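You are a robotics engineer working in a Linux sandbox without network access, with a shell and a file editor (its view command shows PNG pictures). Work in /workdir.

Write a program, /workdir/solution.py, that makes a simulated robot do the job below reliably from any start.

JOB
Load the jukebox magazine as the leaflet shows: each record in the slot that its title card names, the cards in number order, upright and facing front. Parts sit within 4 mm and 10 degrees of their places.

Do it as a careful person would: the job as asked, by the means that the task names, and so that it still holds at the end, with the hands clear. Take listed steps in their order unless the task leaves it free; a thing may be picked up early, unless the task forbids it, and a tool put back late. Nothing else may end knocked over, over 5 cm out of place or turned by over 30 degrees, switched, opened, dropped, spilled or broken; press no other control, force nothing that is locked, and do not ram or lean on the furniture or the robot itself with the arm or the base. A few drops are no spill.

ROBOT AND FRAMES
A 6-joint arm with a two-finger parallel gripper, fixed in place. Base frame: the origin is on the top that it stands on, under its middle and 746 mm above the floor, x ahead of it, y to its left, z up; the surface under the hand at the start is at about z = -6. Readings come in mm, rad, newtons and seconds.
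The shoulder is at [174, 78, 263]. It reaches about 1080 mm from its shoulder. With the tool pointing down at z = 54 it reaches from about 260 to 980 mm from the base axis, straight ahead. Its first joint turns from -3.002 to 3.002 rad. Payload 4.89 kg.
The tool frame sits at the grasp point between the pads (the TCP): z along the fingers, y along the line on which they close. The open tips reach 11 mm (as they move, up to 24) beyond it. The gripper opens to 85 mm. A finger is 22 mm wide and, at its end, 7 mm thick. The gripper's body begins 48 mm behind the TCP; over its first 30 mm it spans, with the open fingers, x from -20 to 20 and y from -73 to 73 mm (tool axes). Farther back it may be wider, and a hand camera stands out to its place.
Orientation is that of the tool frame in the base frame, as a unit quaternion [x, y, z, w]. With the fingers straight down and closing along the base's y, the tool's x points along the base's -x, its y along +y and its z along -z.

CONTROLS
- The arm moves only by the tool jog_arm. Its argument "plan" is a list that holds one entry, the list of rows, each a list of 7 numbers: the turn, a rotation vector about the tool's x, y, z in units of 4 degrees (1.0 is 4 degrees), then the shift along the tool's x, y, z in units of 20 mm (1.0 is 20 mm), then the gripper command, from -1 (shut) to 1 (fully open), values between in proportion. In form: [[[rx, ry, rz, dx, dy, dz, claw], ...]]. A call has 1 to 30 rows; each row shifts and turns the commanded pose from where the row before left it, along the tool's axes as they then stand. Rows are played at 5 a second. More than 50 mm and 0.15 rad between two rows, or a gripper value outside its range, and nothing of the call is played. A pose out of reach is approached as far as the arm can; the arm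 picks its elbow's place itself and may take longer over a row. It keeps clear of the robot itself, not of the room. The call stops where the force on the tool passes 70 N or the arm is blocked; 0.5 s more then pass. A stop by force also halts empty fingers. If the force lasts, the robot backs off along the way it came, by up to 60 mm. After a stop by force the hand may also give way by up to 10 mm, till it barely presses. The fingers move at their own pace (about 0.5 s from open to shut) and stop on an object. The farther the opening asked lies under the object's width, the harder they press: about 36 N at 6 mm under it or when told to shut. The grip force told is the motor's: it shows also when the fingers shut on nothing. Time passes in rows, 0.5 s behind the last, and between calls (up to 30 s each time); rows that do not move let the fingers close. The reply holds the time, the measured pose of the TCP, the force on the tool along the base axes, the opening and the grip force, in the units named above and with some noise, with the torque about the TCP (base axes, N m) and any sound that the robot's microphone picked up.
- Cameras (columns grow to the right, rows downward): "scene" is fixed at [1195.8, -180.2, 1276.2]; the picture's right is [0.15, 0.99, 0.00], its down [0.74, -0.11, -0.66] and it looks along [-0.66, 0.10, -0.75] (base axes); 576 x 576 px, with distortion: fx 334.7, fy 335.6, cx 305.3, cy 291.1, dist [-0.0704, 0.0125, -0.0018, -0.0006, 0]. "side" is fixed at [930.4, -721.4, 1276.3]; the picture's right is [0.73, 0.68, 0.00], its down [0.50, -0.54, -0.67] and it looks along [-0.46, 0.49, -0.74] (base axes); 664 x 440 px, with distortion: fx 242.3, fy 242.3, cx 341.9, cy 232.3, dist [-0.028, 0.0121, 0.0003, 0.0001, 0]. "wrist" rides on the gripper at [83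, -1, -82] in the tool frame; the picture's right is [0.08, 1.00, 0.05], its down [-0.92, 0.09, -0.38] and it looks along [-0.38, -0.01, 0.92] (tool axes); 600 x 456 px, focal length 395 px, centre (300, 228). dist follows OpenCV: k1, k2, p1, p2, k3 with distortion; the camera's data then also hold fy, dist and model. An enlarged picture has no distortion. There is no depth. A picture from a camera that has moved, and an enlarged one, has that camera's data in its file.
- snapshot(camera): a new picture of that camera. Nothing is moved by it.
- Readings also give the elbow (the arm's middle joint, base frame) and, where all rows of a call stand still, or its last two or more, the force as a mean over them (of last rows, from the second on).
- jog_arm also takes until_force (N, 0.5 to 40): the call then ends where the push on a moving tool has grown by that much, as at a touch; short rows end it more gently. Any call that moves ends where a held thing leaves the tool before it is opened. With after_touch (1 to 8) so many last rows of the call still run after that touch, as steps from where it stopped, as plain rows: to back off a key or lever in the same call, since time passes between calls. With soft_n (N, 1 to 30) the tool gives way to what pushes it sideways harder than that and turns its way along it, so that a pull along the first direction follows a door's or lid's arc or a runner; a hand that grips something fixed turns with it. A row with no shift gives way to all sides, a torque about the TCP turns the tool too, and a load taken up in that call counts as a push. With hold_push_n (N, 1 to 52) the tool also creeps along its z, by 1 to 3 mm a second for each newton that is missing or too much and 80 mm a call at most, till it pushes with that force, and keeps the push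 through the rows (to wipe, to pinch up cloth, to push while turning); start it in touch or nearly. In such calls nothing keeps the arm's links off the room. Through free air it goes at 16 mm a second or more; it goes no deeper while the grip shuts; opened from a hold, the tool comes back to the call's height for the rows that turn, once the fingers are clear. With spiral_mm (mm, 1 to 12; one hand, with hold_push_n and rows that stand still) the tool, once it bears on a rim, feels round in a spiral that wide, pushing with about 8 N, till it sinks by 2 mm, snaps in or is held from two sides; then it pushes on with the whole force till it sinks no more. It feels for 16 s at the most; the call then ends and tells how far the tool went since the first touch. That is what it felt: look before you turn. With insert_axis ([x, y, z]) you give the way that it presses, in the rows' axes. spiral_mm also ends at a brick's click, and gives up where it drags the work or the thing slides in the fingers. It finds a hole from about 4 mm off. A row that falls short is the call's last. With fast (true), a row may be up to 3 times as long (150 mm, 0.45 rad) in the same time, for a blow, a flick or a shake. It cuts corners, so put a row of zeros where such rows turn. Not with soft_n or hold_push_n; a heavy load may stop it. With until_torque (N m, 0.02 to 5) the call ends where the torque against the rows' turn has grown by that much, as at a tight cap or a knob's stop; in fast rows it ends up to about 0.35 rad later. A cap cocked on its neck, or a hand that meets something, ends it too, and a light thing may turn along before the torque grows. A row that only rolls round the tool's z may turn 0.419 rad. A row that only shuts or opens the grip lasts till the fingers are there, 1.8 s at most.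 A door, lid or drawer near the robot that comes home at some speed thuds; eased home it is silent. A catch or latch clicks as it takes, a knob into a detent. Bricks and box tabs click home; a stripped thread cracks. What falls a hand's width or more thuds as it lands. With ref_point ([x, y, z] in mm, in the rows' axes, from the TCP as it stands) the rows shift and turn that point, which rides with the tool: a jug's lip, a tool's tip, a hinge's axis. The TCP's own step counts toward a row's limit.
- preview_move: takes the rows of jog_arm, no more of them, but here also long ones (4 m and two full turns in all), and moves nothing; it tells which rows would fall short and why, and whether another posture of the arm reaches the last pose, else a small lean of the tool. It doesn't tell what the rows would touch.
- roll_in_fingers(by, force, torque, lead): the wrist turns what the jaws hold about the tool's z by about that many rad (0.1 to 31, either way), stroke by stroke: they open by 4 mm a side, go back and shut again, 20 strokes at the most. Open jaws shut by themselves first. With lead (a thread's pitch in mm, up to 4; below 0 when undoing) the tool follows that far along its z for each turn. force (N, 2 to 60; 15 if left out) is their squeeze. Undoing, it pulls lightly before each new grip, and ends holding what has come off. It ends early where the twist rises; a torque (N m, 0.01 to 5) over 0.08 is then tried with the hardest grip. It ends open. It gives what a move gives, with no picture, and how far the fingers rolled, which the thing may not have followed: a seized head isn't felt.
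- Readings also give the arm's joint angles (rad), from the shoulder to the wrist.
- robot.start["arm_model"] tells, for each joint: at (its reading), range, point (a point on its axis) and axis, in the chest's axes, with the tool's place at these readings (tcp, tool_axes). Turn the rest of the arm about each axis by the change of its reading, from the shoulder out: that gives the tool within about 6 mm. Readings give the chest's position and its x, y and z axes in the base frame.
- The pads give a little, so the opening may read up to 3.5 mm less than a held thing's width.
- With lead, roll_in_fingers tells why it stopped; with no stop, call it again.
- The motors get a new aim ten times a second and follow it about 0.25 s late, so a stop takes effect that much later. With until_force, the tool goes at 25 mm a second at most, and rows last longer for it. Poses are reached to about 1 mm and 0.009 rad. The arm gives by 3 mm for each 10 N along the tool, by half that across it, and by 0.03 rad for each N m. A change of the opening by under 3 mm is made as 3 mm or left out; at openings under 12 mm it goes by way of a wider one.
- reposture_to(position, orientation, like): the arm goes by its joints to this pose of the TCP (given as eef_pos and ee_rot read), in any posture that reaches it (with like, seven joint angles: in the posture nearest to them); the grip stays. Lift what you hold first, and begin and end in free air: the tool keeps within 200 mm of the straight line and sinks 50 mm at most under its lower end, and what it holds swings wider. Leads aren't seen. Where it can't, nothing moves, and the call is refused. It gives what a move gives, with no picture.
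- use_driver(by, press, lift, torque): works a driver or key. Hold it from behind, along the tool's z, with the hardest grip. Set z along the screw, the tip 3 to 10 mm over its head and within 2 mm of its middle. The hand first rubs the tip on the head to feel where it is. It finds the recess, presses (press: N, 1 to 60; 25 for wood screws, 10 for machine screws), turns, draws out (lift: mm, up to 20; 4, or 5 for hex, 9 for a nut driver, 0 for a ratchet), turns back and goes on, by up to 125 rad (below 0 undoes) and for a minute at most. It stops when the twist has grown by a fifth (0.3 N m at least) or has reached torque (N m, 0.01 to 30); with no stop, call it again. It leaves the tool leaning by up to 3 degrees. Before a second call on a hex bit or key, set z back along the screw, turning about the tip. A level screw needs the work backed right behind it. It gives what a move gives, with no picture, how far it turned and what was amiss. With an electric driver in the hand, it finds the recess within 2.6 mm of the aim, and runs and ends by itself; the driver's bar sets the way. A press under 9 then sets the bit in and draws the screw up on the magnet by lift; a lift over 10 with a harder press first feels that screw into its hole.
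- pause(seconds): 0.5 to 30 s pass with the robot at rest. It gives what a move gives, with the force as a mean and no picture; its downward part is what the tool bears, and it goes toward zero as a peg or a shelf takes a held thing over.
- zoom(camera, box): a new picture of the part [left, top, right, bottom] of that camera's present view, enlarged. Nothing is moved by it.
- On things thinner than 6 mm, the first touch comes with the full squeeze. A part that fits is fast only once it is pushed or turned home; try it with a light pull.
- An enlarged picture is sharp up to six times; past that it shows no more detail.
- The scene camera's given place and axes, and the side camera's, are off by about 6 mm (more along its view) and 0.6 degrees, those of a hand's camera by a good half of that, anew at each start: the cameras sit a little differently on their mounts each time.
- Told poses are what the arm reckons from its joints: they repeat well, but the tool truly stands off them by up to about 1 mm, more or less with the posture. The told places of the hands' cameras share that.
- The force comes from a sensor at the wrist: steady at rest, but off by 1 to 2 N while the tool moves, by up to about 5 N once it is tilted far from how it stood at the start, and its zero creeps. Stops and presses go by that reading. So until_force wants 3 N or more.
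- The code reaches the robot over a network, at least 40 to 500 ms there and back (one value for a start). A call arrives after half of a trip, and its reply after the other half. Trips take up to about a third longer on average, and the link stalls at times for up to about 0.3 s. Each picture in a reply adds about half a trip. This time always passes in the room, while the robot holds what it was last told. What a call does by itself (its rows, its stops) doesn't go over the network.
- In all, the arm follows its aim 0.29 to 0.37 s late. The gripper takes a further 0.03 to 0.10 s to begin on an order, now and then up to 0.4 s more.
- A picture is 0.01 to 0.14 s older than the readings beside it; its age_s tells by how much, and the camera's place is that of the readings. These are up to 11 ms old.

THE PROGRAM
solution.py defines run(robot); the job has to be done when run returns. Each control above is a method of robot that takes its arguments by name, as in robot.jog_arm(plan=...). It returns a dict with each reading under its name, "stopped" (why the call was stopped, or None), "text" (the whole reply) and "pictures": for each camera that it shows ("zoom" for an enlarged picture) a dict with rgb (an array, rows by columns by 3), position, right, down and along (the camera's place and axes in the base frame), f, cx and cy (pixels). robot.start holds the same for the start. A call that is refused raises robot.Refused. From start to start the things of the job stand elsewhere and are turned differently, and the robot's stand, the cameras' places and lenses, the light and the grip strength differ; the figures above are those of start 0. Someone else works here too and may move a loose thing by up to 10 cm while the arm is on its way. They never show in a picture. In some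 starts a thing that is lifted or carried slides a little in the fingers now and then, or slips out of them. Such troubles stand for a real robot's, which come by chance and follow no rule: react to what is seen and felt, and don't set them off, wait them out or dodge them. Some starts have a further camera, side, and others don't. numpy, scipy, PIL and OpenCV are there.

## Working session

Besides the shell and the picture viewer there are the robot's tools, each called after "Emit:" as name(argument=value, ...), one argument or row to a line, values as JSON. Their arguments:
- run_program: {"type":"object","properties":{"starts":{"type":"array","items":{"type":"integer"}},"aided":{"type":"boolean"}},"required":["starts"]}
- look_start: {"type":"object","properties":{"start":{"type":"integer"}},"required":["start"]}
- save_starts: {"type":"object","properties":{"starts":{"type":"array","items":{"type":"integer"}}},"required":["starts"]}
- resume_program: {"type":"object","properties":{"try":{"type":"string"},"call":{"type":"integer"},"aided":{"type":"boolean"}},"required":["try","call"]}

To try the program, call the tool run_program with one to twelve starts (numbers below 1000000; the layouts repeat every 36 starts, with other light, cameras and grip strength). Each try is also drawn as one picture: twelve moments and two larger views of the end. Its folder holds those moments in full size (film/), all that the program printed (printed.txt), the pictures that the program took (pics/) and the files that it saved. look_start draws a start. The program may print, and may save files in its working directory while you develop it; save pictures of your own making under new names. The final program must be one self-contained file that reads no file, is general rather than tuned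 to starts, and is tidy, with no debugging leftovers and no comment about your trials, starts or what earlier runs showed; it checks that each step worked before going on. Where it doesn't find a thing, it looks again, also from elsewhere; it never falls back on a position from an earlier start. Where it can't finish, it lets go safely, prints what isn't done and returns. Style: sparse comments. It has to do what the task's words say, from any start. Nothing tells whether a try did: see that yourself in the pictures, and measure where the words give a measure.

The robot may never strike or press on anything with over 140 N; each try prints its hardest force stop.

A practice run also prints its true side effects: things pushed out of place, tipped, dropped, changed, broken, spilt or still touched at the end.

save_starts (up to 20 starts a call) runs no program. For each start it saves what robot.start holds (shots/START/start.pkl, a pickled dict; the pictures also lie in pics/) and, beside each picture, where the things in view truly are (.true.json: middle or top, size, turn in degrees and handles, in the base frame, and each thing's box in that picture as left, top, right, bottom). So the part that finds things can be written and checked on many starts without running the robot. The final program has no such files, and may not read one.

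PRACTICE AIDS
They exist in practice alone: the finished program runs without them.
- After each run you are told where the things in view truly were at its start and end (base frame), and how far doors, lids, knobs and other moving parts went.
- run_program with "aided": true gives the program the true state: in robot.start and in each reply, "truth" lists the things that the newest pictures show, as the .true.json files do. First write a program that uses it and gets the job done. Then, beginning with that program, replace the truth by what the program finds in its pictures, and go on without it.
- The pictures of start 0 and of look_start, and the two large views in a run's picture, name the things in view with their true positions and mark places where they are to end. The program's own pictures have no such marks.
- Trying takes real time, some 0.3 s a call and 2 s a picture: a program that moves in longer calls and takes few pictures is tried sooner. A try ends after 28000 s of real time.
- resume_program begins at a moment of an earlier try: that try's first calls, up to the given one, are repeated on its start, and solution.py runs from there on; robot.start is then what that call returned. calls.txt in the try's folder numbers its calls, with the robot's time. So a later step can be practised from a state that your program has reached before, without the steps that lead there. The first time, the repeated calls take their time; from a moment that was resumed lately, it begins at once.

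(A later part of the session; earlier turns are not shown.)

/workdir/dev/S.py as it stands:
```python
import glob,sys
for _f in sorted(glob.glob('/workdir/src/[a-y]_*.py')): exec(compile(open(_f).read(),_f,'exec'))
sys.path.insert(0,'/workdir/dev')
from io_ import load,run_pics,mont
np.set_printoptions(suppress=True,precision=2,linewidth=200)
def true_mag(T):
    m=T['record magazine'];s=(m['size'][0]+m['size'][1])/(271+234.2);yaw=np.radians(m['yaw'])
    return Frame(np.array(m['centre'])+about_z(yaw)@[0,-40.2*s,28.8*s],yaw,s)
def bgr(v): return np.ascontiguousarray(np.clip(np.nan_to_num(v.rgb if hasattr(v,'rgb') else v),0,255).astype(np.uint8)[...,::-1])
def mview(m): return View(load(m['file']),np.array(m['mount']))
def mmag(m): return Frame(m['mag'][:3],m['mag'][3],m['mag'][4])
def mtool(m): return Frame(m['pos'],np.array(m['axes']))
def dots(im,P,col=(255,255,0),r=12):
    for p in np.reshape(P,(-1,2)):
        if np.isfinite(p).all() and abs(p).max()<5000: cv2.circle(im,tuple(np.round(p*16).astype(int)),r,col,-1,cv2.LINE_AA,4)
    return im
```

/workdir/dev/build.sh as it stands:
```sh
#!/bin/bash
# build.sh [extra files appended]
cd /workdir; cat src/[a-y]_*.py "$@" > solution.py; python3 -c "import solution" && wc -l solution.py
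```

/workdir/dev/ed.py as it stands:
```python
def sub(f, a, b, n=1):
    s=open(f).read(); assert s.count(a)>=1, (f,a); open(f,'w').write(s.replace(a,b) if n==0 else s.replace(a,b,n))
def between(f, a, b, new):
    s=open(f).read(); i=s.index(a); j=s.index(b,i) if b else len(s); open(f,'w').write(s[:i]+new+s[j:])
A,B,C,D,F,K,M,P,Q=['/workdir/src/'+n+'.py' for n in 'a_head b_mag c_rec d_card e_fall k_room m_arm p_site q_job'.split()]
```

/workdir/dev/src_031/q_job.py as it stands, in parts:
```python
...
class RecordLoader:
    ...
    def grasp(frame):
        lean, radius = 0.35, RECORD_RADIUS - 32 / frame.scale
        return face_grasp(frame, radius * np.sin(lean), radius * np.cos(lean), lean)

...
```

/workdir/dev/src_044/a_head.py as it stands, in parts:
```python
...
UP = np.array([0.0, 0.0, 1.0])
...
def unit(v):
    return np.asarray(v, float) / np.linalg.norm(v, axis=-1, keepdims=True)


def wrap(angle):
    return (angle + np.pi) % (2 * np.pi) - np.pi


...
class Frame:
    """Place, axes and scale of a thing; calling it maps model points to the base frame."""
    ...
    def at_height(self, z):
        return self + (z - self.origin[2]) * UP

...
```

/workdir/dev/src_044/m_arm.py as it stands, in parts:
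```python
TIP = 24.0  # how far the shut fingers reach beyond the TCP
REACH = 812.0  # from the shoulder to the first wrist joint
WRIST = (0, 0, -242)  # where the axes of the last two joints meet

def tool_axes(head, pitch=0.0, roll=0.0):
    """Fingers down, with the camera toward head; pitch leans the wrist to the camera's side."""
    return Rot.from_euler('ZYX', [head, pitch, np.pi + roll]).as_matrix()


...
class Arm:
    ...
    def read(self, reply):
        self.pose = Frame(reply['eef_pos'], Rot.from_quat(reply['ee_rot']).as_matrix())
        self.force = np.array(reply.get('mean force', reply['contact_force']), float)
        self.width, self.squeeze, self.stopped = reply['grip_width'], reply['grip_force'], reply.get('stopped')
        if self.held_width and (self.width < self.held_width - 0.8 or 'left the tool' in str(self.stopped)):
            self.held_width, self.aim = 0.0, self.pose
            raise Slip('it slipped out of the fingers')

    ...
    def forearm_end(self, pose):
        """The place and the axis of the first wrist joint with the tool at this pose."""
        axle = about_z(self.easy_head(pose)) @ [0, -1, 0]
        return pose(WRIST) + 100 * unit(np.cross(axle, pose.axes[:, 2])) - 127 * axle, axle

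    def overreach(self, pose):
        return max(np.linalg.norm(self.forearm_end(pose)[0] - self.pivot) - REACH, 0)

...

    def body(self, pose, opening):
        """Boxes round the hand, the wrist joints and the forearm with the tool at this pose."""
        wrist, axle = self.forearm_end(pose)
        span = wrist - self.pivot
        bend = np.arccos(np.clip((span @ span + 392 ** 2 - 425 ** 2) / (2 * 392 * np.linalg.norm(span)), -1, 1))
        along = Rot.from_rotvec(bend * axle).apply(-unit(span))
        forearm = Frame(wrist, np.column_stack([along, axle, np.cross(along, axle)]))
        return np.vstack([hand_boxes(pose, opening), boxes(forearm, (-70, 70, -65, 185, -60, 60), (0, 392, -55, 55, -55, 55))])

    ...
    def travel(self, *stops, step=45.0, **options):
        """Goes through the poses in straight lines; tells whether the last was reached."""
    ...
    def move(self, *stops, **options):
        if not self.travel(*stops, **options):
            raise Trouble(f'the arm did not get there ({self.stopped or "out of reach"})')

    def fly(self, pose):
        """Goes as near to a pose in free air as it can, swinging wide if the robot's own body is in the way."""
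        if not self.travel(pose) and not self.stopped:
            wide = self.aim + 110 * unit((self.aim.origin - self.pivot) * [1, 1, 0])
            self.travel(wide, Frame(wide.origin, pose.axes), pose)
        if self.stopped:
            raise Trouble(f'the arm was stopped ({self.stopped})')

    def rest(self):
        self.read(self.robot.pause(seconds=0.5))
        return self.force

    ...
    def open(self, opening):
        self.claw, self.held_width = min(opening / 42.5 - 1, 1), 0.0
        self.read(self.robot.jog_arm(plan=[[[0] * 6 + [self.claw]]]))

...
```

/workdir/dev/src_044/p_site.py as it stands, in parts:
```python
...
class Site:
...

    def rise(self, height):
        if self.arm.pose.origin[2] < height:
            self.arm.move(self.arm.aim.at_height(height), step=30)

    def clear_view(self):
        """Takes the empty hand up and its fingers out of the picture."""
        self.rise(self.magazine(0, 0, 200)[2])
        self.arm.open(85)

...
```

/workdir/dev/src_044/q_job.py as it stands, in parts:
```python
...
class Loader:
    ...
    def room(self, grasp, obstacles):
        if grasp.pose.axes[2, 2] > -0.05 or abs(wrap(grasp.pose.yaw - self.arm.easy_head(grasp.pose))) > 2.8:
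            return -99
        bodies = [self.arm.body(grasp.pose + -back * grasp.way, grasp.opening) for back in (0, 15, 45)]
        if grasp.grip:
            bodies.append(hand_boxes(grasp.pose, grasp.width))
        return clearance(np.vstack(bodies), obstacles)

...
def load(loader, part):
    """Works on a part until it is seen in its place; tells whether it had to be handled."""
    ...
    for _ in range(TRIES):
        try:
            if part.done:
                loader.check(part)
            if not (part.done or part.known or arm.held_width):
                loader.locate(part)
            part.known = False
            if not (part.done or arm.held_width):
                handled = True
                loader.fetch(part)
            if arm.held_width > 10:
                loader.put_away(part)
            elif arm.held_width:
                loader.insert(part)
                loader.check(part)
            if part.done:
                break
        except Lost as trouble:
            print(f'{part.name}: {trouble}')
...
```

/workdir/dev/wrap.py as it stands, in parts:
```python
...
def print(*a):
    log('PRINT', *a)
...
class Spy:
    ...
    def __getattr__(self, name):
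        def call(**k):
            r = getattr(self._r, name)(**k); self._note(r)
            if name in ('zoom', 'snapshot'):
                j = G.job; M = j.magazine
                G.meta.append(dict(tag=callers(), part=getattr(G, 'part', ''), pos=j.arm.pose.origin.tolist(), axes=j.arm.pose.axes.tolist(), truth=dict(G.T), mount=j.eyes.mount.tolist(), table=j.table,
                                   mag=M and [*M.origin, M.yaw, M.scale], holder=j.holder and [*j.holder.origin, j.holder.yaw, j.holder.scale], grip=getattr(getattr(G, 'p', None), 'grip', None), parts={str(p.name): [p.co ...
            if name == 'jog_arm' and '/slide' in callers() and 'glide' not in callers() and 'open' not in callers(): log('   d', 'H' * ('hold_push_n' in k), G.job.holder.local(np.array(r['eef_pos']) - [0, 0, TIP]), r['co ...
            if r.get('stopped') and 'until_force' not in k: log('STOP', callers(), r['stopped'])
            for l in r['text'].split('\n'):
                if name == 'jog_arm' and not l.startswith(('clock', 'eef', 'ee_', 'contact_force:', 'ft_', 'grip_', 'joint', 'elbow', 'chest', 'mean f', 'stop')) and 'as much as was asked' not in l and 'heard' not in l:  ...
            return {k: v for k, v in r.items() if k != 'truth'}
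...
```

View /tmp/t29.png

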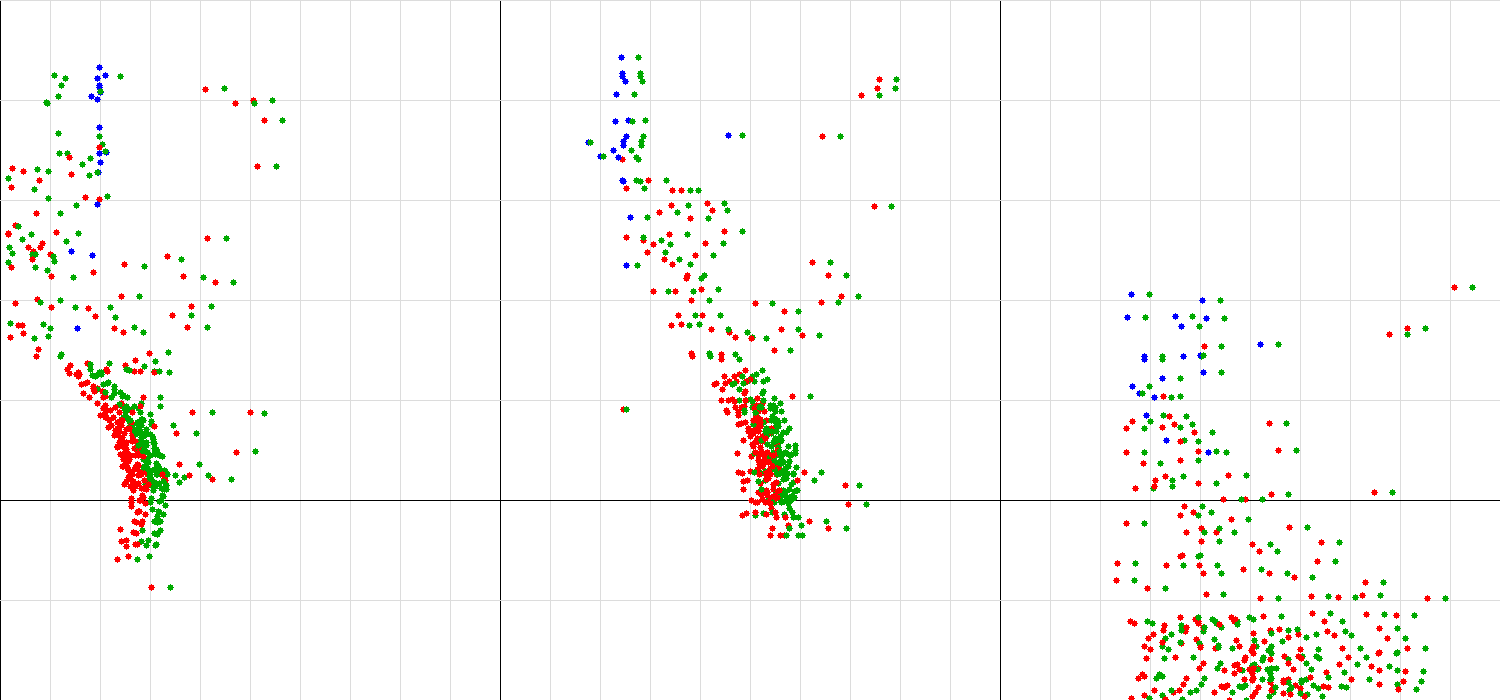

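```bash
cd /workdir && export OMP_NUM_THREADS=1 && cat > dev/t30.py <<'E'
exec(open('/workdir/dev/off.py').read())
print({tuple(np.round(np.add((s:=pickle.load(open(f,'rb')))['arm_model']['point'][0],s['chest position']))) for f in glob.glob('shots/*/start.pkl')})
a=Arm.__new__(Arm); a.pivot=np.array([60,0,263.]); R=[]
for f in glob.glob('runs/02[0-7]_*/meta.json')+glob.glob('runs/01[6-9]_*/meta.json'):
    for m in json.load(open(f)):
        if 'axes' in m: R.append((round(np.linalg.norm(a.forearm_end(mtool(m))[0]-a.pivot)),f[5:-10],m['tag'][-25:],np.round(m['pos']).tolist()))
R.sort(); print(len(R),[sum(r[0]<t for r in R) for t in (130,140,150,160,170,180)]); [print(r) for r in R[:30:3]]
E
python3 dev/t30.py;  uniq -c runs/045_start3012/printed.txt | cut -c1-200
```

```text
{(np.float64(60.0), np.float64(-0.0), np.float64(263.0))}
5075 [0, 0, 0, 0, 6, 12]
(167, '020_start19', 'load/load/fetch/grab', [304.0, 145.0, 92.0])
(168, '020_start24', 'load/load/fetch/grab', [301.0, 124.0, 95.0])
(170, '018_start3', 'load/fetch/grab', [414.0, -150.0, 92.0])
(178, '020_start15', 'load/load/fetch/grab', [312.0, 153.0, 97.0])
(180, '020_start17', 'load/load/fetch/grab', [305.0, 151.0, 96.0])
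(187, '023_start18', 'load/load/fetch/grab', [316.0, 147.0, 88.0])
(190, '020_start15', 'load/load/fetch/grab', [339.0, 53.0, 97.0])
(196, '016_start1', '_run/load/fetch/grab', [343.0, 166.0, 80.0])
(197, '016_start1', '_run/load/fetch/grab', [342.0, 167.0, 80.0])
(198, '016_start1', '_run/load/fetch/grab', [343.0, 167.0, 80.0])
      1 green record: it slipped out of the fingers
      1 green card: it had shifted in the fingers
      1 purple card: it slipped out of the fingers
```

```bash
cd /workdir && export OMP_NUM_THREADS=1 && python3 - <<'E'
exec(open('dev/ed.py').read())
sub(M,"REACH = 812.0  # from the shoulder to the first wrist joint\n","FOLDED, STRETCHED = 158.0, 812.0  # limits of the span from the shoulder to the first wrist joint\n")
between(M,"    def overreach","    def body",'''    def span(self, pose):
        return np.linalg.norm(self.forearm_end(pose)[0] - self.pivot)

    def overreach(self, pose):
        return max(self.span(pose) - STRETCHED, 0)

    def outward(self, pose):
        return unit((pose.origin - self.pivot) * [1, 1, 0])

    def drawn_in(self, pose):
        """The pose, shifted toward the base as far as the arm's length demands."""
        return pose + -1.2 * self.overreach(pose) * self.outward(pose)

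''')
sub(M,"110 * unit((self.aim.origin - self.pivot) * [1, 1, 0])","110 * self.outward(self.aim)")
sub(M,"    def rest(self):",'''    def rise(self, height):
        """Goes straight up to this height, leaning the wrist outward if the robot's own body is in the way."""
        if self.pose.origin[2] < height and not self.travel(self.aim.at_height(height), step=30):
            lean = Rot.from_rotvec(0.3 * np.cross(UP, self.outward(self.aim))).as_matrix()
            free = Frame(self.aim.origin + 100 * UP, lean @ tool_axes(self.aim.yaw))
            self.move(free, free.at_height(height), step=8, until_force=15)

    def rest(self):''')
between(P,"    def rise(self, height)","    def clear_view","")
sub(P,"self.rise(","self.arm.rise(",0)
sub(Q,'''            return -99
        bodies''','''            return -99
        if not grasp.grip and self.arm.span(grasp.pose) < FOLDED:
            return -99
        bodies''')
sub(Q,'''                handled = True
''','''                handled = True
                loader.site.clear_view()
''')
sub('dev/wrap.py',"if r.get('stopped') and 'until_force' not in k:","if r.get('stopped') and ('until_force' not in k or 'its limit' in r['stopped'] or 'blocked' in r['stopped']):")
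E
grep -n "rise(" src/*.py | cut -c1-110; dev/build.sh dev/wrap.py
awk '$2>130 && $2<900 {printf "%s", ($4=="preview_move")? " "$1":pr@"int($2)" " : ($4=="zoom"? "Z" : $4=="pause"? "" : "j")}' runs/045_start3012/calls.txt; echo
```

```text
src/m_arm.py:113:    def rise(self, height):
src/p_site.py:57:        self.arm.rise(self.magazine(0, 0, 200)[2])
src/p_site.py:65:        self.arm.rise(300)
src/p_site.py:83:            self.arm.rise(420)
src/p_site.py:91:            self.arm.rise(420)
src/p_site.py:189:        self.arm.rise(self.magazine(0, 0, 310)[2])
1716 solution.py
ZjjjjjjjjZjjjZjjjjjjjjjZjZjZjZjZjZjZj 118:pr@212 jjZjjjjjZjjjjjjjjZjjjZjjjjjZjjjjjjjjZjjjZjjjjjZjjjjjjjjZjjjZjjjjjZjjjjjjjjZj 211:pr@390 jjZjjjjjZjZjjjjjjjjjjjjZj 244:pr@440 jjZjjjjjZjZjjjjjjjjjjZj 274:pr@488 jjZjjjjjZjZjjjjjjjjjjjjjjjjjjjjjjjZjjjjZjZjjjjjjjZj 341:pr@590  342:pr@590  343:pr@590 jjZjjjjjZjZjjjjjjjjjjZj 373:pr@640 jjZjjjjjZjZjjjjjjjjjjZj 403:pr@689 jjZjjjjjjjjjjZjZjZjZj 430:pr@742 jjZjjj 438:pr@756 jjjjjjjjZjZjZjZj 460:pr@803 jjZjjj 468:pr@815 jjjjjjjjZjZjZjZj 490:pr@867 jjZjjjjjjjj
```

Emit:
run_program(
  starts=[3019,3012],
  aided=true,
)

```text
start 3019: the program ran to its end; ended at 735 s after 413 calls; force stops 0; side effects: none; picture: runs/048_start3019/film.png
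truly, at the start (base frame, mm): red record middle [722.0, -442.0, 105.0], turned 130.0 degrees; red title card middle [413.0, -61.0, 28.0], turned 130.0 degrees; yellow record middle [838.0, -387.0, 105.0], turned 130.0 degrees; yellow title card middle [432.0, 94.0, 28.0], turned 130.0 degrees; green record middle [645.0, -479.0, 105.0], turned 130.0 degrees; green title card middle [457.0, -25.0, 28.0], turned 130.0 degrees; blue record middle [761.0, -424.0, 105.0], turned 130.0 degrees; blue title card middle [344.0, 22.0, 28.0], turned 130.0 degrees; orange record middle [683.0, -461.0, 105.0], turned 130.0 degrees; orange title card middle [388.0, 58.0, 28.0], turned 130.0 degrees; purple record middle [800.0, -405.0, 105.0], turned 130.0 degrees; purple title card middle [500.0, 11.0, 28.0], turned 130.0 degrees; record magazine middle [567.0, -218.0, 33.0], turned 122.0 degrees
truly, at the end (base frame, mm): red record middle [585.0, -336.0, 105.0], turned 32.0 degrees; red title card middle [672.0, -260.0, 55.0], turned 122.0 degrees; yellow record middle [559.0, -295.0, 105.0], turned 32.0 degrees; yellow title card middle [625.0, -182.0, 55.0], turned 122.0 degrees; green record middle [545.0, -272.0, 105.0], turned 32.0 degrees; green title card middle [577.0, -104.0, 55.0], turned 122.0 degrees; blue record middle [521.0, -234.0, 105.0], turned 32.0 degrees; blue title card middle [708.0, -236.0, 30.0], turned 122.0 degrees; orange record middle [495.0, -192.0, 105.0], turned 32.0 degrees; orange title card middle [659.0, -160.0, 30.0], turned 122.0 degrees; purple record middle [467.0, -147.0, 105.0], turned 32.0 degrees; purple title card middle [611.0, -84.0, 30.0], turned 122.0 degrees; record magazine middle [567.0, -218.0, 33.0], turned 122.0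 degrees

start 3012: the program ran to its end; ended at 703 s after 435 calls; force stops 0; side effects: none; picture: runs/048_start3012/film.png
truly, at the start (base frame, mm): red record middle [685.0, -194.0, 98.0], turned 141.0 degrees; red title card middle [305.0, 120.0, 23.0], turned 141.0 degrees; yellow record middle [784.0, -119.0, 98.0], turned 141.0 degrees; yellow title card middle [293.0, 271.0, 23.0], turned 141.0 degrees; green record middle [620.0, -243.0, 98.0], turned 141.0 degrees; green title card middle [340.0, 163.0, 23.0], turned 141.0 degrees; blue record middle [719.0, -168.0, 98.0], turned 141.0 degrees; blue title card middle [225.0, 186.0, 23.0], turned 141.0 degrees; orange record middle [653.0, -218.0, 98.0], turned 141.0 degrees; orange title card middle [259.0, 228.0, 23.0], turned 141.0 degrees; purple record middle [751.0, -144.0, 98.0], turned 141.0 degrees; purple title card middle [374.0, 206.0, 23.0], turned 141.0 degrees; record magazine middle [498.0, -13.0, 28.0], turned 135.0 degrees
truly, at the end (base frame, mm): red record middle [541.0, -120.0, 98.0], turned 45.0 degrees; red title card middle [606.0, -29.0, 49.0], turned 135.0 degrees; yellow record middle [509.0, -88.0, 98.0], turned 45.0 degrees; yellow title card middle [544.0, 33.0, 49.0], turned 135.0 degrees; green record middle [493.0, -72.0, 98.0], turned 45.0 degrees; green title card middle [482.0, 94.0, 49.0], turned 135.0 degrees; blue record middle [458.0, -37.0, 97.0], turned 45.0 degrees; blue title card middle [634.0, -1.0, 26.0], turned 135.0 degrees; orange record middle [422.0, -2.0, 98.0], turned 45.0 degrees; orange title card middle [571.0, 61.0, 26.0], turned 135.0 degrees; purple record middle [391.0, 29.0, 98.0], turned 45.0 degrees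; purple title card middle [509.0, 123.0, 26.0], turned 135.0 degrees; record magazine middle [498.0, -13.0, 28.0], turned 135.0 degrees
```

```bash
cd /workdir && ls && ls dev src && ls runs | tail -8 && cat dev/build.sh && diff -r dev/src_044 src
```

```text
dev
pics
runs
shots
solution.py
src
start0
dev:
S.py
aided.py
base.py
bench.pkl
bench.py
bench_old.pkl
build.sh
bv.py
cal.pkl
ed.py
expA.py
expB.py
expC.py
expD.py
expE.py
expF.py
expG.py
expH.py
expI.py
expR.py
fall.py
fallen.pkl
geo1.py
geo2.py
io_.py
judge.py
lg.sh
lib.py
lq.sh
lr.sh
ls.sh
m1.png
m2.png
mkR.py
mont.py
off.py
old_p_job.py
score.py
show.py
src_016
src_018
src_028
src_031
src_044
t.py
t1.py
t10.py
t11.py
t12.py
t13.py
t14.py
t15.py
t16.py
t17.py
t18.py
t19.py
t2.py
t20.py
t21.py
t23.py
t24.py
t25.py
t26.py
t27.py
t28.py
t29.py
t3.py
t30.py
t4.py
t5.py
t6.py
t7.py
t8.py
t9.py
tab.py
truths.pkl
wrap.py
x0.npy

src:
a_head.py
b_mag.py
c_rec.py
d_card.py
e_fall.py
k_room.py
m_arm.py
p_site.py
q_job.py
045_start3019
045_start3020
045_start3021
045_start3022
046_start3019
047_start31
048_start3012
048_start3019
#!/bin/bash
# build.sh [extra files appended]
cd /workdir; cat src/[a-y]_*.py "$@" > solution.py; python3 -c "import solution" && wc -l solution.py
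diff -r dev/src_044/m_arm.py src/m_arm.py
3c3
< REACH = 812.0  # from the shoulder to the first wrist joint
---
> FOLDED, STRETCHED = 158.0, 812.0  # limits of the span from the shoulder to the first wrist joint
43a44,46
>     def span(self, pose):
>         return np.linalg.norm(self.forearm_end(pose)[0] - self.pivot)
> 
45c48,51
<         return max(np.linalg.norm(self.forearm_end(pose)[0] - self.pivot) - REACH, 0)
---
>         return max(self.span(pose) - STRETCHED, 0)
> 
>     def outward(self, pose):
>         return unit((pose.origin - self.pivot) * [1, 1, 0])
49c55
<         return pose + 1.2 * self.overreach(pose) * unit((self.pivot - pose.origin) * [1, 1, 0])
---
>         return pose + -1.2 * self.overreach(pose) * self.outward(pose)
102c108
<             wide = self.aim + 110 * unit((self.aim.origin - self.pivot) * [1, 1, 0])
---
>             wide = self.aim + 110 * self.outward(self.aim)
105a112,118
> 
>     def rise(self, height):
>         """Goes straight up to this height, leaning the wrist outward if the robot's own body is in the way."""
>         if self.pose.origin[2] < height and not self.travel(self.aim.at_height(height), step=30):
>             lean = Rot.from_rotvec(0.3 * np.cross(UP, self.outward(self.aim))).as_matrix()
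>             free = Frame(self.aim.origin + 100 * UP, lean @ tool_axes(self.aim.yaw))
>             self.move(free, free.at_height(height), step=8, until_force=15)
diff -r dev/src_044/p_site.py src/p_site.py
55,58d54
<     def rise(self, height):
<         if self.arm.pose.origin[2] < height:
<             self.arm.move(self.arm.aim.at_height(height), step=30)
< 
61c57
<         self.rise(self.magazine(0, 0, 200)[2])
---
>         self.arm.rise(self.magazine(0, 0, 200)[2])
69c65
<         self.rise(300)
---
>         self.arm.rise(300)
87c83
<             self.rise(420)
---
>             self.arm.rise(420)
95c91
<             self.rise(420)
---
>             self.arm.rise(420)
193c189
<         self.rise(self.magazine(0, 0, 310)[2])
---
>         self.arm.rise(self.magazine(0, 0, 310)[2])
diff -r dev/src_044/q_job.py src/q_job.py
90a91,92
>         if not grasp.grip and self.arm.span(grasp.pose) < FOLDED:
>             return -99
404a407
>                 loader.site.clear_view()
```

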